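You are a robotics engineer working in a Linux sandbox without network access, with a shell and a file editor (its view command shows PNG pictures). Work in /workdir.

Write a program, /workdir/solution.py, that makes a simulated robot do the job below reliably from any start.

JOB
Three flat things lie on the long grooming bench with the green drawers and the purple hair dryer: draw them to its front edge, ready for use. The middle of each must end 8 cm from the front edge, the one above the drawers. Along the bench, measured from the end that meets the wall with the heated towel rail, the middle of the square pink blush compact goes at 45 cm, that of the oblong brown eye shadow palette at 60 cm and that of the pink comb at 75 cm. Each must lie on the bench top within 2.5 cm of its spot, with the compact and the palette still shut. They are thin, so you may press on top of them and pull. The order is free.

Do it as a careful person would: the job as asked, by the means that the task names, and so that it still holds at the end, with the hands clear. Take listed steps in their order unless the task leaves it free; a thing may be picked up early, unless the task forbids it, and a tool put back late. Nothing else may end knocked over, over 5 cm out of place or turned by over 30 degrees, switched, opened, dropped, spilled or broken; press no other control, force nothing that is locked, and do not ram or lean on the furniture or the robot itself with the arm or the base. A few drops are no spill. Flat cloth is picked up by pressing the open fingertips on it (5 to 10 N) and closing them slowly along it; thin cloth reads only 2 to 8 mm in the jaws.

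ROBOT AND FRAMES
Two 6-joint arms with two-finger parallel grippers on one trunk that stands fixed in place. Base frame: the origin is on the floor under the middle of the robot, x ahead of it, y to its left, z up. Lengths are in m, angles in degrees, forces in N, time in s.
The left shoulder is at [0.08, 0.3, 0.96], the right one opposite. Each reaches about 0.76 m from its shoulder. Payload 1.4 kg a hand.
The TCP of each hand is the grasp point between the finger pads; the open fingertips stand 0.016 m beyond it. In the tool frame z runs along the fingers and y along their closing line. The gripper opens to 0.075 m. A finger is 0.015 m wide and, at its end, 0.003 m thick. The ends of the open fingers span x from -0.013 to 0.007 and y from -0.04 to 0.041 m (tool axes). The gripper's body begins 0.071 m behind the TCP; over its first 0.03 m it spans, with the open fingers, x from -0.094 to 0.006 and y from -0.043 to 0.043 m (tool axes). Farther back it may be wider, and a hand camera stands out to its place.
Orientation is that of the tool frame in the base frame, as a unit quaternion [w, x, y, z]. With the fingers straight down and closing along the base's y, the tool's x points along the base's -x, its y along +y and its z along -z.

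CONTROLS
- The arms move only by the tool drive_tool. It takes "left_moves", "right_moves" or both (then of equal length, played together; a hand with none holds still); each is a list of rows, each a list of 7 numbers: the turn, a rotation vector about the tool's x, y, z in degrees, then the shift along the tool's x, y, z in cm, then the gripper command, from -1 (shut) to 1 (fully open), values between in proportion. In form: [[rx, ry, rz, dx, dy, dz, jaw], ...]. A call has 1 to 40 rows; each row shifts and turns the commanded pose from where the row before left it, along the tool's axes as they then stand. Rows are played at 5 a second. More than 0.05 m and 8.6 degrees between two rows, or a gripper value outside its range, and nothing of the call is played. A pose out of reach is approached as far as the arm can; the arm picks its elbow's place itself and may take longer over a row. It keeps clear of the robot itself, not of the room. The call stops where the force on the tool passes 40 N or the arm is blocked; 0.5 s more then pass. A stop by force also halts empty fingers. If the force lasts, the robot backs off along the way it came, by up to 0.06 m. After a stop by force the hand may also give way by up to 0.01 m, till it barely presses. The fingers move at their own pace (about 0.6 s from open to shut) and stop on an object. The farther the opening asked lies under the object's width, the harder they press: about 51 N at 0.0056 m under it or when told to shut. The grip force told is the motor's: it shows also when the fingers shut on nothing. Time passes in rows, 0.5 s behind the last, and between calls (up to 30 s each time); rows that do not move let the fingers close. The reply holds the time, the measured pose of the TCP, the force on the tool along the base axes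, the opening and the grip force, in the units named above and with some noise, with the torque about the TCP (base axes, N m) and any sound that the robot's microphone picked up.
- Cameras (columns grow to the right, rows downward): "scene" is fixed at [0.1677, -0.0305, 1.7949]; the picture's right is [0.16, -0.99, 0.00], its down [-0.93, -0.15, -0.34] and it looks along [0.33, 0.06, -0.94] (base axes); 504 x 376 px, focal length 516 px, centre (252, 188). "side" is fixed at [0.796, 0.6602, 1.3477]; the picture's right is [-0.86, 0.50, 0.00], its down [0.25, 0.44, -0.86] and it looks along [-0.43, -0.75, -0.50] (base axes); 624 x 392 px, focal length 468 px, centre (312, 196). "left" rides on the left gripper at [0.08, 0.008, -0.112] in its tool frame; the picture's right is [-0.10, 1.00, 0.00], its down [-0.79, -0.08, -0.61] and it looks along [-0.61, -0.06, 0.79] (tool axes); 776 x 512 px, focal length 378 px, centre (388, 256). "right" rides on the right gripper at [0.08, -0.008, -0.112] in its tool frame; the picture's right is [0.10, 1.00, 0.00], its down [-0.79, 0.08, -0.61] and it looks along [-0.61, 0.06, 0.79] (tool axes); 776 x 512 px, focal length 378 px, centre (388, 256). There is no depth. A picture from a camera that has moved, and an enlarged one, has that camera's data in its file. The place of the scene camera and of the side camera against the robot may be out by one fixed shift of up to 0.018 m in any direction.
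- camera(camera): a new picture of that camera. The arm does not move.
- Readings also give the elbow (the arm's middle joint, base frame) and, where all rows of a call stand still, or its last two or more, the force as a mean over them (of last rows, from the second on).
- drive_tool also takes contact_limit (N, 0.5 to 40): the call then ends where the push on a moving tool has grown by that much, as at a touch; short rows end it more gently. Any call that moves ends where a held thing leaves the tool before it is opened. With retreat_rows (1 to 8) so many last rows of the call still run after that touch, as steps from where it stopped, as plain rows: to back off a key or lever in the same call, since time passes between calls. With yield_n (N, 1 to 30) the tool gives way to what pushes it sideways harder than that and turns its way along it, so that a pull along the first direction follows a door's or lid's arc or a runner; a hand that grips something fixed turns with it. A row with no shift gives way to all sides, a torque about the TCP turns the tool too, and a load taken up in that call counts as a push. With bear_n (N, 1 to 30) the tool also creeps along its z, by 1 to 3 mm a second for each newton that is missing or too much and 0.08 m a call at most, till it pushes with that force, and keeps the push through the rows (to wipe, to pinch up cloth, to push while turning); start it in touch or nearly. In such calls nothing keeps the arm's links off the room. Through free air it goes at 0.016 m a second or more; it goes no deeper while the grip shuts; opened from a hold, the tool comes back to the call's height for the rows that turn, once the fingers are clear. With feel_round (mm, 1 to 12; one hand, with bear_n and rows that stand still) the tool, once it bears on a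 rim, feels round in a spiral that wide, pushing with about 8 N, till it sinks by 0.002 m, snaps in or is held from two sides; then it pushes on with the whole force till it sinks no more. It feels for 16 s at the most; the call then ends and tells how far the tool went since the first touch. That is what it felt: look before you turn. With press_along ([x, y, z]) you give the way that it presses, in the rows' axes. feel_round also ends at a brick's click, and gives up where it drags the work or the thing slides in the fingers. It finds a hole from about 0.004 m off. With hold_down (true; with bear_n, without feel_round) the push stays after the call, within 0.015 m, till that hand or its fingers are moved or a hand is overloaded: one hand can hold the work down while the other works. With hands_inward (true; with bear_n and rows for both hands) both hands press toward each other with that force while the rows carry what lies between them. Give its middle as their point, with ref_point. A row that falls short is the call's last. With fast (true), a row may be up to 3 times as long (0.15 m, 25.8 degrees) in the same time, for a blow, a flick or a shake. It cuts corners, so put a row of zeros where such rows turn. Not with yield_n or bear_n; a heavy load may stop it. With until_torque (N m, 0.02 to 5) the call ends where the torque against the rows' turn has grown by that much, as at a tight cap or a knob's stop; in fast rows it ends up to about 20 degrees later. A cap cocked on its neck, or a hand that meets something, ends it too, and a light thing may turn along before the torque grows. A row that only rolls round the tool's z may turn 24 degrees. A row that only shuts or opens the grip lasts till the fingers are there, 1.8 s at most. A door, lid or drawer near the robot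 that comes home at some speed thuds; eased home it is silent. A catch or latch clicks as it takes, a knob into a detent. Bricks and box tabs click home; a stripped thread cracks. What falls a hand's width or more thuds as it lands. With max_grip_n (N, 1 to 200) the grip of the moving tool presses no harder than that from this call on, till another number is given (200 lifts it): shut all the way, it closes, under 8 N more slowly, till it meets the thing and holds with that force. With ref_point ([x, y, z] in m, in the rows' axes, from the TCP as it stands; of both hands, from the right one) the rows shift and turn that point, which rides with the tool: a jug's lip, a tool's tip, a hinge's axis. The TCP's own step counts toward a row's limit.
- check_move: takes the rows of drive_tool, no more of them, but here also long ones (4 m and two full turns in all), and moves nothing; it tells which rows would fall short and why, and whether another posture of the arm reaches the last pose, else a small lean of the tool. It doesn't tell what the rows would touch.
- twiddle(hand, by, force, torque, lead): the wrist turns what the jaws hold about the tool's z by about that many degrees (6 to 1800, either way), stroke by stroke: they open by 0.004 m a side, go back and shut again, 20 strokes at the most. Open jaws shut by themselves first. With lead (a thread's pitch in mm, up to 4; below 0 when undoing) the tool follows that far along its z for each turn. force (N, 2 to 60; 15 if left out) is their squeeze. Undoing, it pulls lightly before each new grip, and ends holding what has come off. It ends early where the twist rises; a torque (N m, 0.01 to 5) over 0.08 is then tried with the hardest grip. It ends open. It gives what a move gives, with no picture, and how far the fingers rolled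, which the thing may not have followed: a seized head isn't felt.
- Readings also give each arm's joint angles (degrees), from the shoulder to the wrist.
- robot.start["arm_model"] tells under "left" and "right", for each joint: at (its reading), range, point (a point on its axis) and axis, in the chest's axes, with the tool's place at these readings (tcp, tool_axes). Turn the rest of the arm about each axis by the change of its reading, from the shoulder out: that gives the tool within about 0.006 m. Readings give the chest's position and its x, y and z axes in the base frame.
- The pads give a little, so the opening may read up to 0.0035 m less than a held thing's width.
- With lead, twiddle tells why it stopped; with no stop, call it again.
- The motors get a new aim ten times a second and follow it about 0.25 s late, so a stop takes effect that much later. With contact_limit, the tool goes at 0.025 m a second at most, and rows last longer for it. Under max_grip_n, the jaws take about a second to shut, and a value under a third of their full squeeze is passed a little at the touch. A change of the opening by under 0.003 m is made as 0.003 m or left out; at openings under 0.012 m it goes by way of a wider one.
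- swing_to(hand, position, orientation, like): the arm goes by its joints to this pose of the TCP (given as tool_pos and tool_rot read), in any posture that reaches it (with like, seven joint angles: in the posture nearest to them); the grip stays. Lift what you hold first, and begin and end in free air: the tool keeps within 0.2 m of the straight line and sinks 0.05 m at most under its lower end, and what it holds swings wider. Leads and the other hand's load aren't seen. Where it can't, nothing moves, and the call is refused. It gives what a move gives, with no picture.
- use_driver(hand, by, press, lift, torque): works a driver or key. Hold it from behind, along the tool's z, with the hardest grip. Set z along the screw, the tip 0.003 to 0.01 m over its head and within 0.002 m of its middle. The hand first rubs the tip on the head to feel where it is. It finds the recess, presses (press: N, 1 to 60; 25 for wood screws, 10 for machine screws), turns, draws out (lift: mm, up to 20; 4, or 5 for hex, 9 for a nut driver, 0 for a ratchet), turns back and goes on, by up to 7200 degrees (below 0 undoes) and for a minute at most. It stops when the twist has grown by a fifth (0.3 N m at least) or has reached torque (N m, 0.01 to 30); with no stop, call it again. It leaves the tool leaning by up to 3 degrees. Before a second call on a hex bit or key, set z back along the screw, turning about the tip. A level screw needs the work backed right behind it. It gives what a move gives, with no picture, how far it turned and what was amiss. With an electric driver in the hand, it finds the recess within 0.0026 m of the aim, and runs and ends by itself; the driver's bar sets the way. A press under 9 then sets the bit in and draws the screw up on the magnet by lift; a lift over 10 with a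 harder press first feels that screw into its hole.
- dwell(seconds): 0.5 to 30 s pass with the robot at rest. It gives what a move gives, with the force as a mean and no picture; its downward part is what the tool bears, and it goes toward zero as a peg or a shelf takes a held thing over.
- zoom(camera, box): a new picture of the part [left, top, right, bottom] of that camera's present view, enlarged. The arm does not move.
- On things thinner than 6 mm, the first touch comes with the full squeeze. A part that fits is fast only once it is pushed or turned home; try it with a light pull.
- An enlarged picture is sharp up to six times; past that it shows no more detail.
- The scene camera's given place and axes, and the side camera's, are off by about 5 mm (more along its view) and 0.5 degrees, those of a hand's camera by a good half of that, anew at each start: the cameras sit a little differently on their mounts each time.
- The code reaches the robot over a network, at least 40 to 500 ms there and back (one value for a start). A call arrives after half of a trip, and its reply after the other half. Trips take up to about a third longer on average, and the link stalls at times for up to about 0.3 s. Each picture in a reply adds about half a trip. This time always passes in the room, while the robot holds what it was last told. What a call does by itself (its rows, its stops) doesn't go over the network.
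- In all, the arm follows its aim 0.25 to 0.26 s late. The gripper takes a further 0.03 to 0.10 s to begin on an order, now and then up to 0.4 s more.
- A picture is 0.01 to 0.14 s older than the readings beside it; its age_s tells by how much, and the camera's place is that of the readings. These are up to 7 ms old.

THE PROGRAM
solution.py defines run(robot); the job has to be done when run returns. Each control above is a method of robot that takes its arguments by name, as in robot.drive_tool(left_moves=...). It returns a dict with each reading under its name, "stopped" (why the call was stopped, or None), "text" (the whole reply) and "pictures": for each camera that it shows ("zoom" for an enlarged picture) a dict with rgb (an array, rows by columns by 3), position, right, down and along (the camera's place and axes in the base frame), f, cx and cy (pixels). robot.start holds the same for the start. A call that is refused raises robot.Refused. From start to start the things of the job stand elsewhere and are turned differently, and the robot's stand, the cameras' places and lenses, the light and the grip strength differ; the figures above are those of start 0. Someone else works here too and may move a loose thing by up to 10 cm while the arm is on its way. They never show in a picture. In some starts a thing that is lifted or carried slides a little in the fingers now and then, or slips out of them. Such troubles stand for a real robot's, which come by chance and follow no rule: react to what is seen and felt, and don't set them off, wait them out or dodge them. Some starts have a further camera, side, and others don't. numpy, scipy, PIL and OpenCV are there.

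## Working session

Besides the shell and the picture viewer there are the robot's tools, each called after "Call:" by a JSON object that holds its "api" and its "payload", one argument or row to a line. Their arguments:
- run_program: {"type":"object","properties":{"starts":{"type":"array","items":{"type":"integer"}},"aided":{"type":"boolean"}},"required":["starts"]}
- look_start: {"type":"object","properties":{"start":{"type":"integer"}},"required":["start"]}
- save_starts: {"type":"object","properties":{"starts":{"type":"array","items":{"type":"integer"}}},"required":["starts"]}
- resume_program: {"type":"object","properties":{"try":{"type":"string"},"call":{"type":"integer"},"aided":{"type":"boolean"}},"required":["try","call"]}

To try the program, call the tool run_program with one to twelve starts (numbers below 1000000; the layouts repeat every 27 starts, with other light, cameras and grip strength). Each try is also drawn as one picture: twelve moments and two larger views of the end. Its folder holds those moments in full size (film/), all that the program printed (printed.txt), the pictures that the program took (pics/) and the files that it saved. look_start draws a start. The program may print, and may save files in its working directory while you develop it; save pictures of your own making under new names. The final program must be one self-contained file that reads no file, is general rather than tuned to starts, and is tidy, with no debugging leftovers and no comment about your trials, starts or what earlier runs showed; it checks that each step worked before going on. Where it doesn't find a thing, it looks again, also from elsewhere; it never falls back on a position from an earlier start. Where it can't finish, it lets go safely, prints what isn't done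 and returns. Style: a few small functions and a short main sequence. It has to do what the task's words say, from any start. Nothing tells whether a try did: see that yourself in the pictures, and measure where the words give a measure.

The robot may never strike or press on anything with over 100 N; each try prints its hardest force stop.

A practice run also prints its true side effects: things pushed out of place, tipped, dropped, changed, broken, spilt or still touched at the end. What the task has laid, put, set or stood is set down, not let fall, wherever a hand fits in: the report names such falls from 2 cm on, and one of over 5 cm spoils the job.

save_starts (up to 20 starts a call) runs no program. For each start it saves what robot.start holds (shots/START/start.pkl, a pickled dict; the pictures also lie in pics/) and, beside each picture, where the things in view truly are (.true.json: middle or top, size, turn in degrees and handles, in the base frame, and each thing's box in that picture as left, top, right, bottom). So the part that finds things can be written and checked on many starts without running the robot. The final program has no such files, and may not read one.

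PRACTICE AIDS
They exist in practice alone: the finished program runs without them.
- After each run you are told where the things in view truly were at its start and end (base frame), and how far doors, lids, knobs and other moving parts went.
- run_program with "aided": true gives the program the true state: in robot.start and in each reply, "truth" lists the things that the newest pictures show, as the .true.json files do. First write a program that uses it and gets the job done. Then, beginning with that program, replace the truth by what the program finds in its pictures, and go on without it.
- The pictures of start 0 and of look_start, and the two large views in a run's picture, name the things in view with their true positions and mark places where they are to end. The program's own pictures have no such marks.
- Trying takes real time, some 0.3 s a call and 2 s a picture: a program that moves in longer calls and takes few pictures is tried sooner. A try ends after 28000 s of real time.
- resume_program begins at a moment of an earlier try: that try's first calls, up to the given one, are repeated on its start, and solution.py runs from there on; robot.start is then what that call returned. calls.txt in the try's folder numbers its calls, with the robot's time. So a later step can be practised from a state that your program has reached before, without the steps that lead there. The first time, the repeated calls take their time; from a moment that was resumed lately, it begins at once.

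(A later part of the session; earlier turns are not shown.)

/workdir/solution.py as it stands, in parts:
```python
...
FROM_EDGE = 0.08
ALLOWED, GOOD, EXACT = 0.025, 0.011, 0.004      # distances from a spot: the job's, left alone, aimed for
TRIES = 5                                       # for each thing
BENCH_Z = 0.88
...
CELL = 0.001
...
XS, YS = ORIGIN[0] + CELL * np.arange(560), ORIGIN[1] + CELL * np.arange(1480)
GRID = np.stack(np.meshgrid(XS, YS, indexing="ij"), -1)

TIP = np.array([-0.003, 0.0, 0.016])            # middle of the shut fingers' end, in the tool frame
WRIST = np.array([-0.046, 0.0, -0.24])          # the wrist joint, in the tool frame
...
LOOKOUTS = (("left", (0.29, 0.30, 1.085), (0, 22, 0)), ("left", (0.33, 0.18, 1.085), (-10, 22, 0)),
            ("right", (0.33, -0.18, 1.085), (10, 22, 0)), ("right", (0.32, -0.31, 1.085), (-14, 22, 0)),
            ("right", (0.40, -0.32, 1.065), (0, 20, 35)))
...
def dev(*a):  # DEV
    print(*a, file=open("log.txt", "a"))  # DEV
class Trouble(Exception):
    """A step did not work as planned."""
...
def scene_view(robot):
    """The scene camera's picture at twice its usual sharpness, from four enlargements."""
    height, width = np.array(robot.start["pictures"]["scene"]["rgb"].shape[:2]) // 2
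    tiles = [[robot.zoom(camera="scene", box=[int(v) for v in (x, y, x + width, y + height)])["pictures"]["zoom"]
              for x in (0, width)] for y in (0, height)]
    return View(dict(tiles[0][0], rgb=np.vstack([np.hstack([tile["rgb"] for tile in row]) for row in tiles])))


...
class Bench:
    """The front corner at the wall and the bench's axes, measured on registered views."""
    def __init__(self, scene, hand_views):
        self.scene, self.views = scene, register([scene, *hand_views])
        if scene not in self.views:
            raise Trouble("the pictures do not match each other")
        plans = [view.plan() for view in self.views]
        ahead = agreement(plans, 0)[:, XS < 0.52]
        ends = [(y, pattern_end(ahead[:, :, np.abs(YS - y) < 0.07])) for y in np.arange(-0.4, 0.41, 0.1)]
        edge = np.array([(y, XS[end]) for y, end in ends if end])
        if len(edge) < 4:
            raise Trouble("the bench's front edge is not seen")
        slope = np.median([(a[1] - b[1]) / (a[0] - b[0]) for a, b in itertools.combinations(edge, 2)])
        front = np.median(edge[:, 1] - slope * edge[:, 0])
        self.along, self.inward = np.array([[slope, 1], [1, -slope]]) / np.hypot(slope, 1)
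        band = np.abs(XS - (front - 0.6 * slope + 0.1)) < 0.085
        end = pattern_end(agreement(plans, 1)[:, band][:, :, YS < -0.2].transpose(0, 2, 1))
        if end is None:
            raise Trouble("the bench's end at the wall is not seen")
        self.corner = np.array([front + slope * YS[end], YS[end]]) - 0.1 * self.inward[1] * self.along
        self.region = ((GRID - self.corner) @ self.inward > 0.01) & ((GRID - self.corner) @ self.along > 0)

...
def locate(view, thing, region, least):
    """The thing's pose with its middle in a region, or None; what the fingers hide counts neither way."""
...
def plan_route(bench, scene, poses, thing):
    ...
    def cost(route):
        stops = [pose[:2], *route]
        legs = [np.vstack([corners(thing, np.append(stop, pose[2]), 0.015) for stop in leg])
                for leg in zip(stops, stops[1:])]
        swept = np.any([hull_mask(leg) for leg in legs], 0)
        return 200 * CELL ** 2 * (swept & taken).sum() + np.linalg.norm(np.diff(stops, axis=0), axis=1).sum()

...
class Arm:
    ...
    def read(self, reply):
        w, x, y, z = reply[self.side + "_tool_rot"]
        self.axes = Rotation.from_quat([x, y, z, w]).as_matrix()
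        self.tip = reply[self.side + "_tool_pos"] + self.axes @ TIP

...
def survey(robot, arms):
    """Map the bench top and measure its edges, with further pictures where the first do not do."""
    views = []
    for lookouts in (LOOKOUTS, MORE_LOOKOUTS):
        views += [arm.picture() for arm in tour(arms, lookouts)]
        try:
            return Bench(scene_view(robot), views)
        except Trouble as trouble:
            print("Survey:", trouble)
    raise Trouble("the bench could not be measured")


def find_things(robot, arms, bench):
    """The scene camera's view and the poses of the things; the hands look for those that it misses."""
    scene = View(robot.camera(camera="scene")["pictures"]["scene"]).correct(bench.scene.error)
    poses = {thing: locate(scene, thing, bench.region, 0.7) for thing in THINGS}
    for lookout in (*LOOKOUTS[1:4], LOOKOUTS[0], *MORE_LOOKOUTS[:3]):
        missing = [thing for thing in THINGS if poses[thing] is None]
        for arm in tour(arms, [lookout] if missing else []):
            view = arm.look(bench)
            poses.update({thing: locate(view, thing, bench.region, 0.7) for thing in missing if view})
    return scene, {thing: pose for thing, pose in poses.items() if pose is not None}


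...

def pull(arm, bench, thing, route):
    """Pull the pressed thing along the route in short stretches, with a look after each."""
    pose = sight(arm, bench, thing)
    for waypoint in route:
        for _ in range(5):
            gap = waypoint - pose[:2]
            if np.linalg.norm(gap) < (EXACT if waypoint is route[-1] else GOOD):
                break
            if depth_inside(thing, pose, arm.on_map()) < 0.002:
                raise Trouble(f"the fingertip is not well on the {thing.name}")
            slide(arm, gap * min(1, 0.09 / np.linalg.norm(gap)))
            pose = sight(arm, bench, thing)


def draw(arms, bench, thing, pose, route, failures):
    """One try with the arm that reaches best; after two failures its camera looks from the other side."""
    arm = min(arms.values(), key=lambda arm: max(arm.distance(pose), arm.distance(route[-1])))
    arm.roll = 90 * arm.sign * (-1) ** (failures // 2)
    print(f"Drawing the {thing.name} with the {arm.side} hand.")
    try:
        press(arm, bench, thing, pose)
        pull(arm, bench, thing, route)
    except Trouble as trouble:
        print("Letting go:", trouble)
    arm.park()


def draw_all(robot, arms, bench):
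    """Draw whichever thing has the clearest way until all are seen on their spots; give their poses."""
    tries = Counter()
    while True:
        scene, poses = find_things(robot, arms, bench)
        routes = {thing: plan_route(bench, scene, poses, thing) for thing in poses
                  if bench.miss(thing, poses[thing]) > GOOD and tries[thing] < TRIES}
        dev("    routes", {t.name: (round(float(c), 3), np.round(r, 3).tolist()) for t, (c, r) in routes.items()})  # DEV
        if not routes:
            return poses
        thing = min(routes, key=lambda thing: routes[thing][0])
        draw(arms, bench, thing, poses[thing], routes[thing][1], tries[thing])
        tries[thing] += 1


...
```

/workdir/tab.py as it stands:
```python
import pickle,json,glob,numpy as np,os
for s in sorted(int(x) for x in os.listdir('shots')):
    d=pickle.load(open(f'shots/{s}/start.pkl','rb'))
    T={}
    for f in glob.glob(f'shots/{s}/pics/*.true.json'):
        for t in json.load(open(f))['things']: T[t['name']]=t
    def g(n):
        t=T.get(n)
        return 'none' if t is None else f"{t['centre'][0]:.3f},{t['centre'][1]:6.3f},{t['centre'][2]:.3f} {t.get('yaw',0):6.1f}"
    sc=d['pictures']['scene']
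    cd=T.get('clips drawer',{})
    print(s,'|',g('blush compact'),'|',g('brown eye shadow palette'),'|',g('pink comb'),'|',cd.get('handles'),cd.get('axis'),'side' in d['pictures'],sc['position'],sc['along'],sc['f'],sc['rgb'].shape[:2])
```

```bash
cd /workdir && cp solution.py draft2.py; for s in 3 14 20 25; do echo == $s; grep -E "routes|corner" runs/012_start$s/log.txt | cut -c1-260; done; grep -E "sight comb" runs/012_start3/log.txt | cut -c1-120; grep -vE "links|locate" runs/012_start14/log.txt | sed -n 1,50p | cut -c1-170
```

```text
== 3
    corner [ 0.4044 -0.5831] [-0.0014  1.    ]
    routes {'blush compact': (0.0, [[0.484, -0.133]]), 'eye shadow palette': (0.0, [[0.484, 0.017]]), 'comb': (0.0, [[0.483, 0.167]])}
    routes {'eye shadow palette': (0.0, [[0.484, 0.017]]), 'comb': (0.0, [[0.483, 0.167]])}
    routes {'comb': (0.0, [[0.483, 0.167]])}
    routes {'comb': (0.0, [[0.483, 0.167]])}
    routes {}
== 14
    corner [ 0.3543 -0.6788] [0.0025 1.    ]
    routes {'blush compact': (0.0, [[0.435, -0.229]]), 'eye shadow palette': (0.0, [[0.436, -0.079]]), 'comb': (0.09, [[0.436, 0.071]])}
    routes {'eye shadow palette': (0.0, [[0.436, -0.079]]), 'comb': (0.083, [[0.436, 0.071]])}
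    routes {'comb': (0.0, [[0.436, 0.071]])}
    routes {}
== 20
    corner [ 0.355 -0.676] [0. 1.]
    routes {'blush compact': (0.0, [[0.435, -0.226]]), 'eye shadow palette': (0.0, [[0.435, -0.076]]), 'comb': (0.038, [[0.435, 0.109], [0.435, 0.074]])}
    routes {'eye shadow palette': (0.0, [[0.435, -0.076]]), 'comb': (0.038, [[0.435, 0.109], [0.435, 0.074]])}
    routes {'comb': (0.0, [[0.435, 0.074]])}
    routes {}
== 25
    corner [ 0.3448 -0.6792] [0.008 1.   ]
    routes {'blush compact': (0.0, [[0.428, -0.23]]), 'eye shadow palette': (0.022, [[0.43, -0.054], [0.43, -0.08]]), 'comb': (0.151, [[0.431, 0.118], [0.431, 0.07]])}
    routes {'eye shadow palette': (0.0, [[0.43, -0.08]]), 'comb': (0.142, [[0.431, 0.118], [0.431, 0.07]])}
    routes {'comb': (0.0, [[0.431, 0.07]])}
    routes {}
    sight comb [504. 224.] -1 miss 61 tip [539. 267. 937.] err [ 3. -6.  1.] [ 2.4 -0.7 -2.4]
    sight comb [491. 209.] 0 miss 43 tip [490. 206. 938.] err [ 2. -6.  1.] [ 2.5 -1.1 -2.3]
    sight comb [491. 209.] 0 miss 43 tip [492. 210. 905.] err [ 2. -6.  1.] [ 2.5 -1.  -2.3]
    sight comb [493. 209.] 0 miss 43 tip [495. 210. 882.] err [ 3. -6.  1.] [ 2.5 -1.1 -2.3]
    sight comb [488. 171.] 1 miss 6 tip [489. 169. 882.] err [ 5. -3.  2.] [ 2.9 -1.5 -1.8]
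    sight comb [484. 166.] 1 miss 1 tip [485. 165. 882.] err [ 5. -3.  2.] [ 2.9 -1.6 -1.8]
      left t=2 tip [298. 302. 986.] lag [-1. -1. -4.] lean 0 1 F [-0.3, 1.0, -2.4] q [ 0  2  0 97 81 90  0] False
      left t=3 tip [ 221.  299. 1041.] lag [ 1. -1.  1.] lean 15 15 F [2.1, 1.9, 3.8] q [  0 -26   0 106  85  90   0] False
      right t=5 tip [ 298. -302.  985.] lag [-1.  0. -5.] lean 0 1 F [-1.1, -0.1, -3.3] q [ 0  2  0 98 81 90  0] False
      right t=6 tip [ 223. -300. 1041.] lag [3. 0. 1.] lean 15 16 F [0.1, -0.6, -0.1] q [  0 -26   0 106  85  90   0] False
      left t=8 tip [ 288.  299. 1084.] lag [-2. -1. -1.] lean 22 22 F [-2.5, 2.0, -4.7] q [  0 -15   0  90  84  90   0] False
      left t=10 tip [ 328.  181. 1084.] lag [-2.  1. -1.] lean 22 22 F [-3.9, 2.6, -6.0] q [25 -2  0 79 82 96 14] False
      left t=12 tip [ 222.  300. 1041.] lag [ 2. -0.  1.] lean 15 16 F [1.8, -1.2, 3.7] q [  0 -26   0 106  85  90   0] False
      right t=14 tip [ 327. -181. 1084.] lag [-3. -1. -1.] lean 22 22 F [-2.8, -2.8, -5.1] q [25 -2  0 78 82 95 14] False
      right t=16 tip [ 323. -310. 1086.] lag [3. 0. 1.] lean 22 22 F [5.1, 1.1, 4.1] q [ 0 -8  0 84 83 95 13] False
      right t=18 tip [ 397. -320. 1065.] lag [-3.  0. -0.] lean 20 20 F [0.6, 0.8, 1.6] q [-8  7  0 75 79 88 27] False
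      right t=20 tip [ 223. -299. 1041.] lag [3. 1. 1.] lean 15 15 F [2.5, -2.2, 3.9] q [  0 -26   0 106  85  90   0] False
    corner [ 0.3543 -0.6788] [0.0025 1.    ]
    routes {'blush compact': (0.0, [[0.435, -0.229]]), 'eye shadow palette': (0.0, [[0.436, -0.079]]), 'comb': (0.09, [[0.436, 0.071]])}
      right t=33 tip [ 488. -229.  989.] lag [-1. -0.  2.] lean 12 12 F [-10.2, -1.8, -4.4] q [ 15  26   0  69  74  91 -83] False
      right t=34 tip [ 518. -227.  943.] lag [-1.  1.  6.] lean 12 12 F [-0.7, 0.7, 0.2] q [ 15  32   0  70  66  91 -84] False
    sight blush compact [ 520. -230.] 175 miss 84 tip [ 520. -228.  942.] err [ 2. -1. -1.] [ 1.2 -0.1  0.1]
      right t=37 tip [ 520. -230.  917.] lag [-0.  1.  6.] lean 12 13 F [-2.3, -0.1, 1.6] q [ 14  32   0  76  60  91 -84] False
    sight blush compact [ 519. -229.] 175 miss 84 tip [ 520. -231.  917.] err [ 2. -1. -0.] [ 1.2 -0.1  0.1]
      right t=39 tip [ 521. -231.  905.] lag [ 1. -0.  6.] lean 12 13 F [0.6, 0.6, 3.6] q [ 14  32   0  78  57  91 -84] False
      right t=42 tip [ 522. -230.  896.] lag [ 2. -0. -3.] lean 12 13 F [2.2, 1.0, 5.4] q [ 14  32   0  80  55  91 -84] True
    sight blush compact [ 521. -230.] 175 miss 86 tip [ 522. -231.  896.] err [ 2. -2. -0.] [ 1.1 -0.   0.1]
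      right t=45 tip [ 506. -229.  896.] lag [21.  1. -3.] lean 12 17 F [6.4, 0.7, 4.7] q [ 15  25   0  92  47  92 -84] True
      right t=47 tip [ 476. -229.  896.] lag [26.  2. -4.] lean 12 18 F [6.0, 1.1, 5.0] q [ 17  18   0 102  42  93 -83] True
      right t=49 tip [ 443. -229.  896.] lag [28.  3. -4.] lean 12 19 F [5.5, 0.6, 5.7] q [ 18  12   0 111  40  94 -81] True
      right t=50 tip [ 438. -229.  895.] lag [30.  3. -4.] lean 12 19 F [4.8, 0.7, 6.4] q [ 19  10   0 112  39  94 -81] True
    sight blush compact [ 438. -229.] 174 miss 2 tip [ 439. -231.  896.] err [ 3. -4.  1.] [ 0.9 -0.4 -0.1]
      right t=52 tip [ 439. -232.  901.] lag [-0. -1.  5.] lean 19 19 F [-3.6, -0.9, -3.0] q [ 19  10   0 112  40  94 -81] False
      right t=54 tip [ 438. -233.  939.] lag [-1. -1.  3.] lean 19 18 F [-1.9, -0.7, -2.9] q [ 19   8   0 104  50  94 -81] False
      right t=55 tip [ 429. -233.  991.] lag [ 0. -1.  0.] lean 19 18 F [-4.4, -3.0, -4.0] q [ 19   6   0  95  61  94 -81] False
      right t=58 tip [ 226. -304. 1049.] lag [3. 0. 9.] lean 15 16 F [1.2, 1.6, -0.1] q [  0 -25   0 104  86  90   0] False
    routes {'eye shadow palette': (0.0, [[0.436, -0.079]]), 'comb': (0.083, [[0.436, 0.071]])}
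      right t=64 tip [499. -16. 996.] lag [-1. -2. 11.] lean 21 22 F [-10.3, -8.7, -4.6] q [ 39  40   0  46  72  93 -83] False
      right t=65 tip [528. -14. 944.] lag [-2. -0.  9.] lean 20 21 F [-10.2, -7.1, -2.8] q [ 37  48   0  46  67  92 -84] False
    sight eye shadow palette [540. -10.] 89 miss 125 tip [526. -12. 941.] err [ 1. -2. -2.] [0.5 0.3 0.3]
      right t=68 tip [532. -14. 921.] lag [-1.  2. 15.] lean 18 19 F [0.1, 0.4, 2.4] q [ 36  49   0  47  65  92 -85] False
    sight eye shadow palette [540. -10.] 89 miss 125 tip [532. -14. 921.] err [ 2. -2. -2.] [0.6 0.3 0.2]
      right t=70 tip [530. -15. 900.] lag [-2.  2. 13.] lean 16 16 F [-10.7, -7.2, -3.7] q [ 36  52   0  46  66  91 -85] False
      right t=74 tip [533. -14. 894.] lag [1. 3. 7.] lean 16 17 F [3.4, 3.6, 3.9] q [ 36  51   0  49  63  92 -85] True
    sight eye shadow palette [541. -11.] 90 miss 125 tip [533. -14. 894.] err [ 2. -2. -2.] [0.6 0.3 0.2]
      right t=77 tip [520. -24. 894.] lag [17. 12.  6.] lean 12 17 F [10.4, 7.3, 4.3] q [ 36  46   0  59  58  92 -86] True
      right t=78 tip [493. -42. 894.] lag [20. 13.  6.] lean 12 18 F [8.2, 4.9, 5.3] q [ 36  36   0  75  51  92 -86] True
      right t=80 tip [466. -60. 893.] lag [23. 13.  5.] lean 12 18 F [4.8, 3.1, 5.0] q [ 37  29   0  87  46  92 -86] True
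      right t=81 tip [459. -63. 893.] lag [24. 13.  5.] lean 12 19 F [5.2, 3.0, 4.8] q [ 37  27   0  90  45  92 -85] True
    sight eye shadow palette [470. -60.] 90 miss 39 tip [461. -65. 895.] err [ 4. -4. -1.] [ 0.6 -0.1 -0.1]
      right t=84 tip [433. -80. 895.] lag [27. 15.  5.] lean 12 20 F [7.7, 3.2, 6.2] q [ 38  20   0 101  41  93 -85] True
      right t=86 tip [427. -84. 894.] lag [28. 15.  5.] lean 12 20 F [4.0, 1.5, 6.1] q [ 38  18   0 103  40  93 -84] True
    sight eye shadow palette [436. -79.] 90 miss 0 tip [427. -83. 895.] err [ 4. -4. -0.] [ 0.6 -0.1 -0.1]
      right t=88 tip [427. -85. 899.] lag [ 0. -1.  5.] lean 19 20 F [0.4, -0.8, -2.1] q [ 38  18   0 102  41  93 -85] False
      right t=90 tip [427. -85. 934.] lag [-0. -1. -1.] lean 19 19 F [-1.2, -0.6, -4.5] q [ 38  17   0  95  50  93 -85] False
      right t=91 tip [417. -84. 990.] lag [-0. -1.  1.] lean 19 19 F [-2.3, -4.0, -3.2] q [ 39  15   0  85  62  93 -84] False
```

View /workdir/runs/012_start25/film.png

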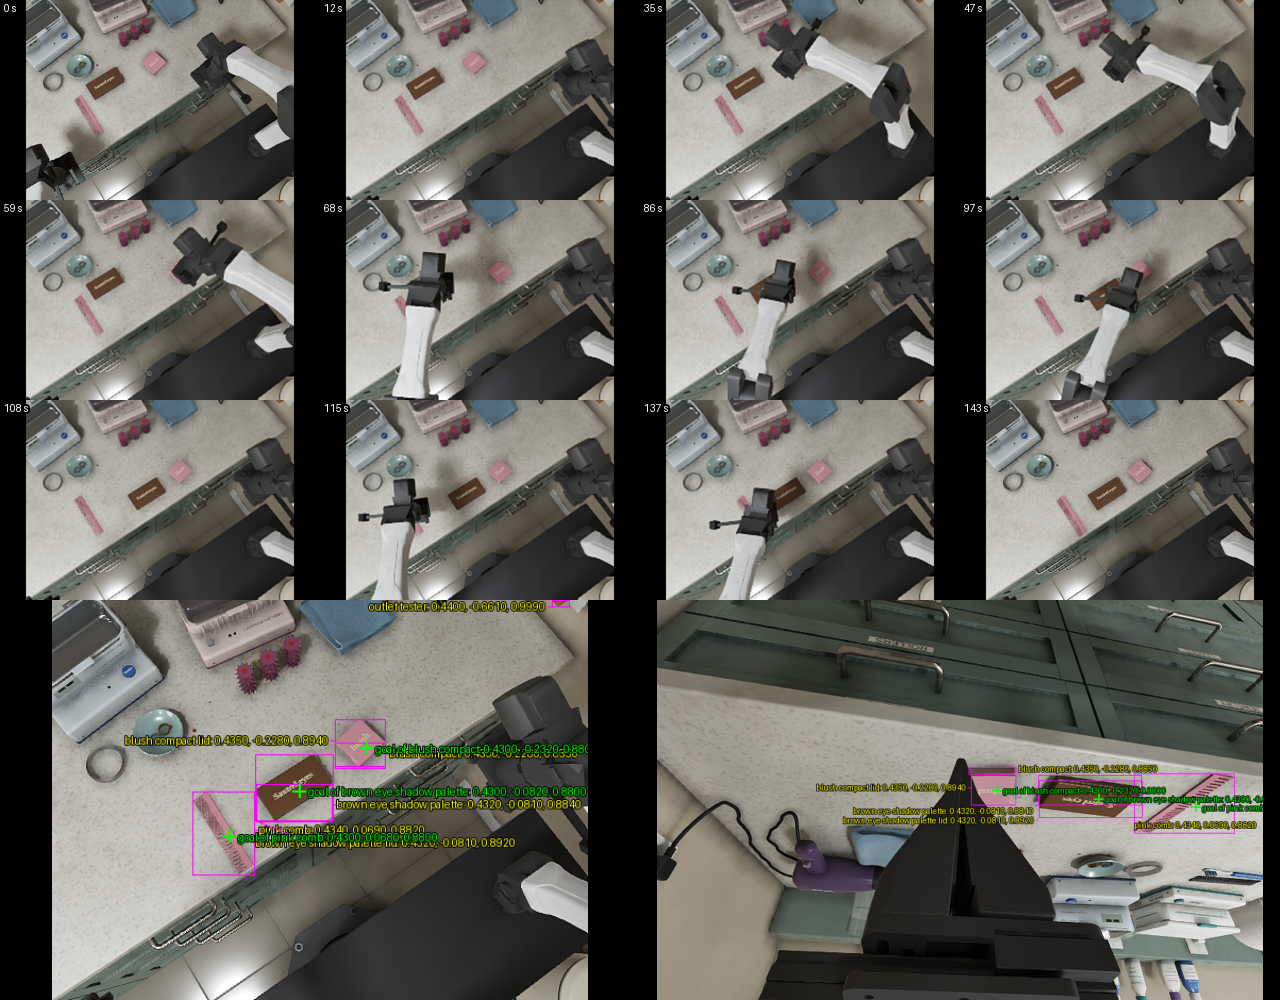

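```bash
cd /workdir && python3 - <<'E'
s=open('draft2.py').read()
def rep(a,b):
    global s
    assert s.count(a)==1,a
    s=s.replace(a,b)
rep('''            return Bench(scene_view(robot), views)''','''            b = Bench(scene_view(robot), views); dev("    corner", b.corner, b.along)
            if lookouts is LOOKOUTS: raise Trouble("forced")
            return b''')
rep("locate(scene, thing, bench.region, 0.7)","locate(scene, thing, bench.region, 2)")
rep("(-1) ** (failures // 2)","-1")
rep("        pull(arm, bench, thing, route)","        pull(arm, bench, thing, route if failures else [route[-1] + {'c': [0.005, 0.016], 'b': [-0.016, 0.0], 'e': [0.012, -0.012]}[thing.name[0]]])")
open('solution.py','w').write(s)
E
```

```text
(no output)
```

Call:
{"api": "run_program", "payload": {
  "starts": [21,10]
}}

```text
start 21: the program ran to its end; ended at 317 s after 173 calls; force stops 0; side effects: none; picture: runs/013_start21/film.png
truly, at the start (base frame, m): blush compact middle [0.61, -0.125, 0.885], turned -141.0 degrees; brown eye shadow palette middle [0.579, 0.066, 0.884], turned -90.0 degrees; pink comb middle [0.549, 0.227, 0.882], turned -180.0 degrees; clips drawer middle [0.595, -0.331, 0.752], slid to 0.0 (shut 0.0, open 0.39); combs drawer middle [0.595, 0.278, 0.752], slid to 0.0 (shut 0.0, open 0.39); blush compact lid middle [0.61, -0.125, 0.894], turned to -0.0 degrees (shut 0.0, open 125.0); brown eye shadow palette lid middle [0.579, 0.066, 0.892], turned to -0.0 degrees (shut 0.0, open 125.0); outlet tester middle [0.49, -0.611, 0.999], turned -180.0 degrees; silver bangle middle [0.71, 0.23, 0.885], turned 180.0 degrees; rollers drawer middle [0.594, -0.331, 0.589], slid to 0.0 (shut 0.0, open 0.39); hot roller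 middle [0.7, -0.17, 0.91], turned -180.0 degrees; blue toothbrush middle [0.69, 0.449, 0.887], turned -92.0 degrees; blue washcloth middle [0.726, -0.316, 0.892], its own corners [[0.796, -0.251, 0.883], [0.787, -0.245, 0.888], [0.781, -0.239, 0.894], [0.794, -0.261, 0.899]], 28% lying open; jewelry drawer middle [0.594, 0.278, 0.589], slid to 0.0 (shut 0.0, open 0.39); hot roller middle [0.7, -0.12, 0.91], turned -180.0 degrees; silver ring with a purple stone middle [0.701, 0.134, 0.887], turned -170.0 degrees
truly, at the end (base frame, m): blush compact middle [0.482, -0.172, 0.885], turned -140.0 degrees; brown eye shadow palette middle [0.484, -0.025, 0.884], turned -89.0 degrees; pink comb middle [0.484, 0.124, 0.882], turned -178.0 degrees; blush compact lid middle [0.482, -0.172, 0.894], turned to -0.0 degrees (shut 0.0, open 125.0); brown eye shadow palette lid middle [0.484, -0.025, 0.892], turned to -0.0 degrees (shut 0.0, open 125.0); outlet tester middle [0.49, -0.611, 0.999], turned -180.0 degrees; bench outlet reset button middle [0.482, -0.633, 1.021], slid to -0.0 (shut 0.0, open 0.003); bench outlet test button middle [0.499, -0.633, 1.021], slid to -0.0 (shut 0.0, open 0.003)
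truly, parts that move: clips drawer slides from 0 (shut) to 390 (open) mm: 0 at the start, 0 to 0 on the way, 0 at the end; combs drawer slides from 0 (shut) to 390 (open) mm: 0 at the start, 0 to 0 on the way, 0 at the end; blush compact lid turns from 0 (shut) to 125 (open) degrees: -0 at the start, -0 to -0 on the way, -0 at the end; brown eye shadow palette lid turns from 0 (shut) to 125 (open) degrees: -0 at the start, -0 to -0 on the way, -0 at the end; rollers drawer slides from 0 (shut) to 390 (open) mm: 0 at the start, 0 to 0 on the way, 0 at the end; jewelry drawer slides from 0 (shut) to 390 (open) mm: 0 at the start, 0 to 0 on the way, 0 at the end; bench outlet reset button slides from 0 (shut) to 3 (open) mm: -0 at the start, -0 to -0 on the way, -0 at the end; bench outlet test button slides from 0 (shut) to 3 (open) mm: -0 at the start, -0 to -0 on the way, -0 at the end
Survey: forced
Drawing the blush compact with the right hand.
Drawing the blush compact with the right hand.
Drawing the eye shadow palette with the left hand.
Drawing the eye shadow palette with the right hand.
Drawing the comb with the left hand.
Drawing the comb with the left hand.
Done: the blush compact lies 0.4 cm from its spot.
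Done: the eye shadow palette lies 0.1 cm from its spot.
Done: the comb lies 0.2 cm from its spot.

start 10: the program ran to its end; ended at 317 s after 173 calls; force stops 0; side effects: none; picture: runs/013_start10/film.png
truly, at the start (base frame, m): blush compact middle [0.573, -0.167, 0.885], turned 118.0 degrees; brown eye shadow palette middle [0.594, -0.031, 0.884], turned -90.0 degrees; pink comb middle [0.55, 0.228, 0.882], turned -180.0 degrees; blush compact lid middle [0.573, -0.167, 0.894], turned to -0.0 degrees (shut 0.0, open 125.0); combs drawer middle [0.595, 0.228, 0.752], slid to 0.0 (shut 0.0, open 0.39); clips drawer middle [0.595, -0.381, 0.752], slid to 0.0 (shut 0.0, open 0.39); brown eye shadow palette lid middle [0.594, -0.031, 0.892], turned to -0.0 degrees (shut 0.0, open 125.0); blue toothbrush middle [0.69, 0.399, 0.887], turned -92.0 degrees; hot roller middle [0.7, -0.22, 0.91], turned -180.0 degrees; hot roller middle [0.7, -0.17, 0.91], turned -180.0 degrees; rollers drawer middle [0.594, -0.381, 0.589], slid to 0.0 (shut 0.0, open 0.39); jewelry drawer middle [0.594, 0.228, 0.589], slid to 0.0 (shut 0.0, open 0.39); silver bangle middle [0.71, 0.18, 0.885], turned 180.0 degrees; blue washcloth middle [0.726, -0.366, 0.892], its own corners [[0.796, -0.301, 0.883], [0.787, -0.295, 0.888], [0.781, -0.289, 0.894], [0.794, -0.311, 0.899]], 28% lying open; hot roller middle [0.7, -0.12, 0.91], turned -180.0 degrees; black comb middle [0.735, 0.41, 0.882], turned -87.0 degrees
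truly, at the end (base frame, m): blush compact middle [0.485, -0.221, 0.885], turned 118.0 degrees; grooming bench top [0.7, 0.532, 0.88], turned -180.0 degrees; brown eye shadow palette middle [0.482, -0.076, 0.884], turned -97.0 degrees; pink comb middle [0.484, 0.078, 0.882], turned -178.0 degrees; blush compact lid middle [0.485, -0.221, 0.894], turned to -0.0 degrees (shut 0.0, open 125.0); brown eye shadow palette lid middle [0.482, -0.076, 0.892], turned to -0.0 degrees (shut 0.0, open 125.0)
truly, parts that move: blush compact lid turns from 0 (shut) to 125 (open) degrees: -0 at the start, -0 to -0 on the way, -0 at the end; combs drawer slides from 0 (shut) to 390 (open) mm: 0 at the start, 0 to 0 on the way, 0 at the end; clips drawer slides from 0 (shut) to 390 (open) mm: 0 at the start, 0 to 0 on the way, 0 at the end; brown eye shadow palette lid turns from 0 (shut) to 125 (open) degrees: -0 at the start, -0 to -0 on the way, -0 at the end; rollers drawer slides from 0 (shut) to 390 (open) mm: 0 at the start, 0 to 0 on the way, 0 at the end; jewelry drawer slides from 0 (shut) to 390 (open) mm: 0 at the start, 0 to 0 on the way, 0 at the end; bench outlet reset button slides from 0 (shut) to 3 (open) mm: -0 at the start, -0 to -0 on the way, -0 at the end; bench outlet test button slides from 0 (shut) to 3 (open) mm: -0 at the start, -0 to -0 on the way, -0 at the end
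Survey: forced
Drawing the blush compact with the right hand.
Drawing the blush compact with the right hand.
Drawing the eye shadow palette with the right hand.
Drawing the eye shadow palette with the right hand.
Drawing the comb with the left hand.
Drawing the comb with the left hand.
Done: the blush compact lies 0.3 cm from its spot.
Done: the eye shadow palette lies 0.2 cm from its spot.
Done: the comb lies 0.3 cm from its spot.
```

```bash
cd /workdir && cp draft2.py solution.py; grep -H corner runs/01[123]_start*/log.txt | cut -c1-110; grep -vE "links|locate" runs/013_start10/log.txt | grep -E "t=" | sed -n 12,20p | cut -c1-150;  python3 tab.py | head -28 | cut -c1-150
```

```text
runs/011_start14/log.txt:    corner [ 0.3542 -0.6787] [0.0027 1.    ]
runs/011_start20/log.txt:    corner [ 0.3532 -0.6767] [0.0029 1.    ]
runs/011_start3/log.txt:    corner [ 0.404 -0.586] [0. 1.]
runs/011_start6/log.txt:    corner [ 0.4034 -0.5797] [0.0033 1.    ]
runs/012_start14/log.txt:    corner [ 0.3543 -0.6788] [0.0025 1.    ]
runs/012_start20/log.txt:    corner [ 0.355 -0.676] [0. 1.]
runs/012_start25/log.txt:    corner [ 0.3448 -0.6792] [0.008 1.   ]
runs/012_start3/log.txt:    corner [ 0.4044 -0.5831] [-0.0014  1.    ]
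runs/013_start10/log.txt:    corner [ 0.4046612  -0.67869048] [0.00309522 0.99999521]
runs/013_start10/log.txt:    corner [ 0.40531878 -0.67685714] [0.00142857 0.99999898]
runs/013_start10/log.txt:    corner [ 0.4053 -0.6769] [0.0014 1.    ]
runs/013_start21/log.txt:    corner [ 0.40059179 -0.62573214] [0.00267856 0.99999641]
runs/013_start21/log.txt:    corner [ 0.402 -0.624] [0. 1.]
runs/013_start21/log.txt:    corner [ 0.402 -0.624] [0. 1.]
      left t=31 tip [ 399.  360. 1070.] lag [-1.  0.  0.] lean 20 21 F [-5.1, -2.0, -5.4] q [-14   9   0  70  80  85  12] False
      left t=34 tip [ 398.  120. 1061.] lag [-2.  0.  1.] lean 22 23 F [-6.6, 4.4, -6.5] q [28 15  0 65 77 91  3] False
      left t=37 tip [ 222.  301. 1040.] lag [2. 1. 0.] lean 15 15 F [2.4, -1.7, 2.2] q [  0 -26   0 106  85  90   0] False
      right t=39 tip [ 401. -122. 1062.] lag [ 1. -2.  2.] lean 22 23 F [-5.3, -2.7, -5.4] q [28 16  0 64 77 91  3] False
      right t=43 tip [ 439. -339. 1080.] lag [-1.  1.  0.] lean 24 24 F [-6.2, 1.6, -5.1] q [-12  11   0  69  76  88  48] False
      right t=46 tip [ 222. -299. 1041.] lag [2. 1. 1.] lean 15 15 F [2.8, -1.7, 4.2] q [  0 -26   0 106  85  90   0] False
      left t=68 tip [ 329.  181. 1083.] lag [-1.  1. -2.] lean 22 22 F [-3.2, 2.4, -4.6] q [25 -2  0 79 82 95 14] False
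      left t=73 tip [ 224.  303. 1042.] lag [ 2.  0. -1.] lean 15 14 F [2.2, -1.5, 3.0] q [  0 -26   0 107  84  90   0] False
      right t=77 tip [ 547. -173.  991.] lag [-0. -3.  4.] lean 16 17 F [-9.4, -2.4, -5.4] q [10 39  0 48 75 89 85] False
0 | 0.618,-0.067,0.885 -121.0 | 0.583, 0.116,0.884  -90.0 | 0.575, 0.267,0.882 -180.0 | [[0.388, -0.281, 0.773]] [-1.0, 0.0, 0.0] True [ 0.1677 -0.030
1 | 0.551,-0.072,0.885  -52.0 | 0.609, 0.116,0.884  -90.0 | 0.543, 0.307,0.882 -180.0 | [[0.388, -0.281, 0.773]] [-1.0, 0.0, 0.0] True [0.4196 0.1203 
2 | 0.527,-0.152,0.885  -57.0 | 0.530,-0.011,0.884  -90.0 | 0.499, 0.226,0.882 -180.0 | [[0.338, -0.331, 0.773]] [-1.0, 0.0, 0.0] True [0.3512 0.0629 
3 | 0.589,-0.181,0.885  101.0 | 0.607, 0.044,0.884  -90.0 | 0.541, 0.270,0.882 -180.0 | [[0.388, -0.281, 0.773]] [-1.0, 0.0, 0.0] True [ 0.3997 -0.113
4 | 0.559,-0.127,0.885  -37.0 | 0.611, 0.087,0.884  -90.0 | 0.582, 0.330,0.882 -180.0 | [[0.388, -0.281, 0.773]] [-1.0, 0.0, 0.0] True [0.4767 0.0884 
5 | 0.554,-0.161,0.885   44.0 | 0.580, 0.082,0.884  -90.0 | 0.535, 0.257,0.882 -180.0 | [[0.388, -0.281, 0.773]] [-1.0, 0.0, 0.0] True [0.2357 0.2187 
6 | 0.609,-0.044,0.885    7.0 | 0.600, 0.119,0.884  -90.0 | 0.552, 0.263,0.882 -180.0 | [[0.388, -0.281, 0.773]] [-1.0, 0.0, 0.0] True [ 0.6375 -0.207
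7 | 0.523,-0.152,0.885  162.0 | 0.542, 0.070,0.884  -90.0 | 0.494, 0.281,0.882 -180.0 | [[0.338, -0.331, 0.773]] [-1.0, 0.0, 0.0] True [ 0.4857 -0.282
8 | 0.592,-0.239,0.885  134.0 | 0.596,-0.073,0.884  -90.0 | 0.537, 0.222,0.882 -180.0 | [[0.388, -0.331, 0.773]] [-1.0, 0.0, 0.0] True [0.4329 0.2074 
9 | 0.561,-0.104,0.885   69.0 | 0.593, 0.067,0.884  -90.0 | 0.562, 0.184,0.882 -180.0 | [[0.388, -0.331, 0.773]] [-1.0, 0.0, 0.0] True [ 0.4495 -0.178
10 | 0.573,-0.167,0.885  118.0 | 0.594,-0.031,0.884  -90.0 | 0.550, 0.228,0.882 -180.0 | [[0.388, -0.381, 0.773]] [-1.0, 0.0, 0.0] True [ 0.2143 -0.19
11 | 0.606,-0.072,0.885  118.0 | 0.598, 0.054,0.884  -90.0 | 0.524, 0.349,0.882 -180.0 | [[0.388, -0.281, 0.773]] [-1.0, 0.0, 0.0] True [ 0.2228 -0.04
12 | 0.551,-0.051,0.885  155.0 | 0.549, 0.096,0.884  -90.0 | 0.504, 0.345,0.882 -180.0 | [[0.338, -0.281, 0.773]] [-1.0, 0.0, 0.0] True [ 0.3759 -0.07
13 | 0.590,-0.092,0.885   20.0 | 0.585, 0.069,0.884  -90.0 | 0.575, 0.276,0.882 -180.0 | [[0.388, -0.281, 0.773]] [-1.0, 0.0, 0.0] True [0.2281 0.0583
14 | 0.516,-0.226,0.885   85.0 | 0.536,-0.005,0.884  -90.0 | 0.514, 0.225,0.882 -180.0 | [[0.338, -0.381, 0.773]] [-1.0, 0.0, 0.0] True [ 0.1284 -0.03
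15 | 0.530,-0.220,0.885  -57.0 | 0.542,-0.023,0.884  -90.0 | 0.507, 0.256,0.882 -180.0 | [[0.338, -0.331, 0.773]] [-1.0, 0.0, 0.0] True [0.2348 0.1359
16 | 0.533,-0.081,0.885  -56.0 | 0.529, 0.043,0.884  -90.0 | 0.487, 0.351,0.882 -180.0 | [[0.338, -0.281, 0.773]] [-1.0, 0.0, 0.0] True [0.3356 0.1094
17 | 0.566,-0.082,0.885 -157.0 | 0.587, 0.070,0.884  -90.0 | 0.539, 0.350,0.882 -180.0 | [[0.388, -0.281, 0.773]] [-1.0, 0.0, 0.0] True [ 0.3975 -0.06
18 | 0.556,-0.153,0.885  132.0 | 0.586, 0.051,0.884  -90.0 | 0.573, 0.325,0.882 -180.0 | [[0.388, -0.281, 0.773]] [-1.0, 0.0, 0.0] True [0.47   0.2818
19 | 0.550,-0.099,0.885    8.0 | 0.601, 0.060,0.884  -90.0 | 0.578, 0.254,0.882 -180.0 | [[0.388, -0.331, 0.773]] [-1.0, 0.0, 0.0] True [0.2505 0.1638
20 | 0.542,-0.243,0.885   89.0 | 0.555, 0.011,0.884  -90.0 | 0.519, 0.213,0.882 -180.0 | [[0.338, -0.381, 0.773]] [-1.0, 0.0, 0.0] True [ 0.363  -0.22
21 | 0.610,-0.125,0.885 -141.0 | 0.579, 0.066,0.884  -90.0 | 0.549, 0.227,0.882 -180.0 | [[0.388, -0.331, 0.773]] [-1.0, 0.0, 0.0] True [0.348  0.0316
22 | 0.561,-0.116,0.885  147.0 | 0.556, 0.098,0.884  -90.0 | 0.494, 0.345,0.882 -180.0 | [[0.338, -0.281, 0.773]] [-1.0, 0.0, 0.0] True [ 0.2618 -0.27
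23 | 0.602,-0.044,0.885 -141.0 | 0.601, 0.094,0.884  -90.0 | 0.525, 0.352,0.882 -180.0 | [[0.388, -0.281, 0.773]] [-1.0, 0.0, 0.0] True [0.4617 0.2898
24 | 0.534,-0.165,0.885  -81.0 | 0.528, 0.103,0.884  -90.0 | 0.477, 0.271,0.882 -180.0 | [[0.338, -0.281, 0.773]] [-1.0, 0.0, 0.0] True [ 0.3522 -0.17
25 | 0.516,-0.168,0.885  -78.0 | 0.549, 0.025,0.884  -90.0 | 0.481, 0.135,0.882 -180.0 | [[0.338, -0.381, 0.773]] [-1.0, 0.0, 0.0] True [0.1963 0.0332
26 | 0.581,-0.154,0.885  -32.0 | 0.578, 0.066,0.884  -90.0 | 0.539, 0.301,0.882 -180.0 | [[0.388, -0.331, 0.773]] [-1.0, 0.0, 0.0] True [0.1819 0.1475
27 | 0.618,-0.067,0.885 -121.0 | 0.583, 0.116,0.884  -90.0 | 0.575, 0.267,0.882 -180.0 | [[0.388, -0.281, 0.773]] [-1.0, 0.0, 0.0] True [0.2313 0.1239
```

```bash
cd /workdir && python3 - <<'E'
s=open('draft2.py').read()
def rep(a,b):
    global s
    assert s.count(a)==1,a
    s=s.replace(a,b)
rep('''        self.corner = np.array([front + slope * YS[end], YS[end]]) - 0.1 * self.inward[1] * self.along
''','''        wall = YS[end] - FRINGE + 0.1 * slope
        self.corner = np.array([front + slope * wall, wall])
''')
rep('''GRID = np.stack(np.meshgrid(XS, YS, indexing="ij"), -1)
''','''GRID = np.stack(np.meshgrid(XS, YS, indexing="ij"), -1)
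FRINGE = 0.003                                  # filtering loses so much of the pattern along a wall
''')
rep('''ALLOWED, GOOD, EXACT = 0.025, 0.011, 0.004 ''','''ALLOWED, GOOD, EXACT = 0.025, 0.010, 0.004 ''')
rep('''        return 200 * CELL''','''        return 200 * CELL''')
rep('''def draw(arms, bench, thing, pose, route, failures):
    """One try with the arm that reaches best; after two failures its camera looks from the other side."""''','''def draw(arms, bench, thing, pose, route, attempt):
    """Draw a thing with the arm that reaches it best; every two attempts its camera changes sides."""''')
rep("(failures // 2)","(attempt // 2)")
s=s.replace("tries[thing]","attempts[thing]").replace("tries = Counter","attempts = Counter").replace("TRIES = 5                                       #","ATTEMPTS = 5                                    #").replace("< TRIES","< ATTEMPTS")
open('draft3.py','w').write(s)
open('solution.py','w').write("\n".join(l for l in s.split("\n") if not l.endswith("# DEV")))
E
python3 -m pyflakes solution.py 2>&1 | head; awk 'length>120{print FILENAME": "FNR": "length}' solution.py; grep -n "dev\|DEV\|open(" solution.py; sed -n 1,52p solution.py; sed -n 165,305p solution.py
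```

```text
python3.13: No module named pyflakes
solution.py: 525: 122
"""Draw the compact, the palette and the comb to their spots at the grooming bench's front edge.

All pictures are tied to one map of the bench top by its speckled pattern, which corrects the
cameras' and the hands' poses. The front edge and the wall end are measured on that map. Each
thing is then pressed with the shut fingertips and slid to its spot under the hand's camera.
"""
import contextlib
import itertools
from collections import Counter, namedtuple

import cv2
import numpy as np
from scipy.optimize import least_squares, minimize
from scipy.spatial.distance import cdist
from scipy.spatial.transform import Rotation

Thing = namedtuple("Thing", "name colour length width height from_wall")
THINGS = (Thing("blush compact", "pink", 0.066, 0.066, 0.017, 0.45),
          Thing("eye shadow palette", "brown", 0.125, 0.066, 0.015, 0.60),
          Thing("comb", "pink", 0.160, 0.031, 0.004, 0.75))
FROM_EDGE = 0.08
ALLOWED, GOOD, EXACT = 0.025, 0.010, 0.004      # distances from a spot: the job's, left alone, aimed for
ATTEMPTS = 5                                    # for each thing
BENCH_Z = 0.88

# The map's grid: rows go along the base's x, columns along its y.
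CELL = 0.001
ORIGIN = np.array([0.25, -0.88])
XS, YS = ORIGIN[0] + CELL * np.arange(560), ORIGIN[1] + CELL * np.arange(1480)
GRID = np.stack(np.meshgrid(XS, YS, indexing="ij"), -1)
FRINGE = 0.003                                  # filtering loses so much of the pattern along a wall

TIP = np.array([-0.003, 0.0, 0.016])            # middle of the shut fingers' end, in the tool frame
WRIST = np.array([-0.046, 0.0, -0.24])          # the wrist joint, in the tool frame
SPAN = 0.495                                    # from shoulder to wrist, with the elbow still bent
PRESS_N = 3
HOVER = 0.04
UP = np.array([0.0, 0.0, 1.0])

# Where the hands look from: side, fingertip position and (heading, lean, roll).
LOOKOUTS = (("left", (0.29, 0.30, 1.085), (0, 22, 0)), ("left", (0.33, 0.18, 1.085), (-10, 22, 0)),
            ("right", (0.33, -0.18, 1.085), (10, 22, 0)), ("right", (0.32, -0.31, 1.085), (-14, 22, 0)),
            ("right", (0.40, -0.32, 1.065), (0, 20, 35)))
MORE_LOOKOUTS = (("left", (0.40, 0.36, 1.07), (0, 20, -25)), ("left", (0.40, 0.12, 1.06), (-25, 22, 0)),
                 ("right", (0.40, -0.12, 1.06), (25, 22, 0)), ("right", (0.44, -0.34, 1.08), (-5, 24, 55)))


class Trouble(Exception):
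    """A step did not work as planned."""


# ---------------------------------------------------------------- pictures and the map
# ---------------------------------------------------------------- the bench

def agreement(plans, axis):
    """Per cell: how the views' patterns agree across an axis, how they would at best, and if two show it."""
    masks = [morph((light > -1) & (np.abs(red) < 0.15), cv2.MORPH_ERODE, 3) for light, red, _ in plans]
    slopes = np.array([np.gradient(speckle(plan[0], mask), axis=1 - axis) for plan, mask in zip(plans, masks)])
    slopes = np.clip(slopes, -0.2, 0.2) * masks
    power = (slopes ** 2).sum(0)
    return np.array([slopes.sum(0) ** 2 - power, (sum(masks) - 1) * power, sum(plan[0] > -9 for plan in plans) > 1])


def pattern_end(band):
    """Going toward the first row of a band, the row where the views stop sharing a pattern; else None."""
    shared, best, shown = band.mean(2)
    likeness = shared / (best + 1e-4)
    gain = np.where(shown > 0.3, likeness - np.percentile(likeness, 90) / 2, 0)
    end = int(np.cumsum(gain).argmin())
    clear = end > 15 and shown[end - 15] > 0.3 and likeness[end:end + 30].mean() > 0.25
    return end if clear else None


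class Bench:
    """The front corner at the wall and the bench's axes, measured on registered views."""

    def __init__(self, scene, hand_views):
        self.scene, self.views = scene, register([scene, *hand_views])
        if scene not in self.views:
            raise Trouble("the pictures do not match each other")
        plans = [view.plan() for view in self.views]
        ahead = agreement(plans, 0)[:, XS < 0.52]
        ends = [(y, pattern_end(ahead[:, :, np.abs(YS - y) < 0.07])) for y in np.arange(-0.4, 0.41, 0.1)]
        edge = np.array([(y, XS[end]) for y, end in ends if end])
        if len(edge) < 4:
            raise Trouble("the bench's front edge is not seen")
        slope = np.median([(a[1] - b[1]) / (a[0] - b[0]) for a, b in itertools.combinations(edge, 2)])
        front = np.median(edge[:, 1] - slope * edge[:, 0])
        self.along, self.inward = np.array([[slope, 1], [1, -slope]]) / np.hypot(slope, 1)
        band = np.abs(XS - (front - 0.6 * slope + 0.1)) < 0.085
        end = pattern_end(agreement(plans, 1)[:, band][:, :, YS < -0.2].transpose(0, 2, 1))
        if end is None:
            raise Trouble("the bench's end at the wall is not seen")
        wall = YS[end] - FRINGE + 0.1 * slope
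        self.corner = np.array([front + slope * wall, wall])
        self.region = ((GRID - self.corner) @ self.inward > 0.01) & ((GRID - self.corner) @ self.along > 0)

    def spot(self, thing):
        return self.corner + thing.from_wall * self.along + FROM_EDGE * self.inward

    def miss(self, thing, pose):
        return np.linalg.norm(pose[:2] - self.spot(thing))


# ---------------------------------------------------------------- the things; a pose is (x, y, yaw)

def corners(thing, pose, margin=0.0):
    c, s = np.cos(pose[2]), np.sin(pose[2])
    half = np.array([thing.length, thing.width]) / 2 + margin
    return pose[:2] + np.array([[1, 1], [1, -1], [-1, -1], [-1, 1]]) * half @ np.array([[c, s], [-s, c]])


def depth_inside(thing, pose, point):
    """How far a point lies within the thing's outline (below zero: outside)."""
    return cv2.pointPolygonTest(corners(thing, pose).astype(np.float32), tuple(map(float, point[:2])), True)


def hull_mask(points):
    mask = np.zeros(GRID.shape[:2], np.uint8)
    cells = (points - ORIGIN)[:, ::-1] / CELL
    return cv2.fillConvexPoly(mask, cv2.convexHull((cells * 16).astype(np.int32)), 1, shift=4).view(bool)


def likeness_of_colour(thing, light, red, blue):
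    """From 0 to 1. Pink in a shadow is darker and warmer; what is dark and bluish is purple."""
    if thing.colour == "pink":
        like = np.clip((red - 0.06) / 0.08, 0, 1) * (blue > -0.3 * red) * (light > np.where(blue < 0.15, -1.7, -0.9))
    else:
        like = np.clip((red - 0.08) / 0.1, 0, 1) * (blue < -0.4 * red) * (light < -0.2)
    return morph(like, cv2.MORPH_CLOSE, 9)


def rough_pose(thing, colour, evidence, region):
    """Score and pose of the best place where the thing's outline is full of its colour and its rim is not."""
    colour, evidence = (cv2.resize(a, None, fx=0.25, fy=0.25, interpolation=cv2.INTER_AREA) for a in (colour, evidence))
    x, y = np.mgrid[-28:29, -28:29] * 4 * CELL
    guesses = []
    for yaw in np.radians(np.arange(0, 180, 6)):
        c, s = np.cos(yaw), np.sin(yaw)
        out = np.maximum(np.abs(x * c + y * s) - thing.length / 2, np.abs(y * c - x * s) - thing.width / 2)
        inside, rim = (mask / mask.sum() for mask in (out < 0, (out > 0.008) & (out < 0.022)))
        score = cv2.filter2D(evidence, -1, inside) - 1.5 * cv2.filter2D(colour, -1, rim)
        score[~region[2::4, 2::4]] = -1
        cell = np.unravel_index(score.argmax(), score.shape)
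        guesses.append((score[cell], *(ORIGIN + (4 * np.array(cell) + 1.5) * CELL), yaw))
    return max(guesses)


def locate(view, thing, region, least):
    """The thing's pose with its middle in a region, or None; what the fingers hide counts neither way."""
    plan = view.plan(thing.height)
    colour = likeness_of_colour(thing, *plan)
    evidence = blur(colour - (1 - colour) * is_bare(*plan), 1)
    score, *guess = rough_pose(thing, colour, evidence, region)
    parallax = thing.height / (view.position[2] - BENCH_Z)

    def misfit(pose):
        top = corners(thing, pose)
        return -evidence[hull_mask(np.vstack([top, top + parallax * (view.position[:2] - top)]))].sum()

    if score < least:
        return None
    simplex = guess + np.vstack([np.zeros(3), np.diag([0.006, 0.006, 0.08])])
    return minimize(misfit, guess, method="Nelder-Mead", options=dict(initial_simplex=simplex, xatol=2e-4, fatol=2)).x


def plan_route(bench, scene, poses, thing):
    """Cost and waypoints of the way to the thing's spot that keeps clearest of everything else."""
    pose, spot = poses[thing], bench.spot(thing)
    plan = scene.plan()
    taken = (morph(~is_bare(*plan) & (plan[0] > -9), cv2.MORPH_OPEN, 5) > 0) & bench.region
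    for other in poses:
        taken &= ~hull_mask(corners(other, poses[other], 0.016))
    for other in poses.keys() - {thing}:
        taken |= hull_mask(corners(other, poses[other]))

    def cost(route):
        stops = [pose[:2], *route]
        legs = [np.vstack([corners(thing, np.append(stop, pose[2]), 0.015) for stop in leg])
                for leg in zip(stops, stops[1:])]
        swept = np.any([hull_mask(leg) for leg in legs], 0)
        return 200 * CELL ** 2 * (swept & taken).sum() + np.linalg.norm(np.diff(stops, axis=0), axis=1).sum()

    across = (pose[:2] - spot) @ bench.along
    detours = [[spot + side * bench.along + depth * bench.inward, spot]
               for side in np.linspace(0, across, 5) for depth in (0, 0.03, 0.06, 0.09, 0.13)]
    route = min([[spot], *detours], key=lambda route: cost(route) + 0.01 * len(route))
    return cost(route) - np.linalg.norm(pose[:2] - spot), route


# ---------------------------------------------------------------- the arms

def tool_axes(heading, lean, roll):
```

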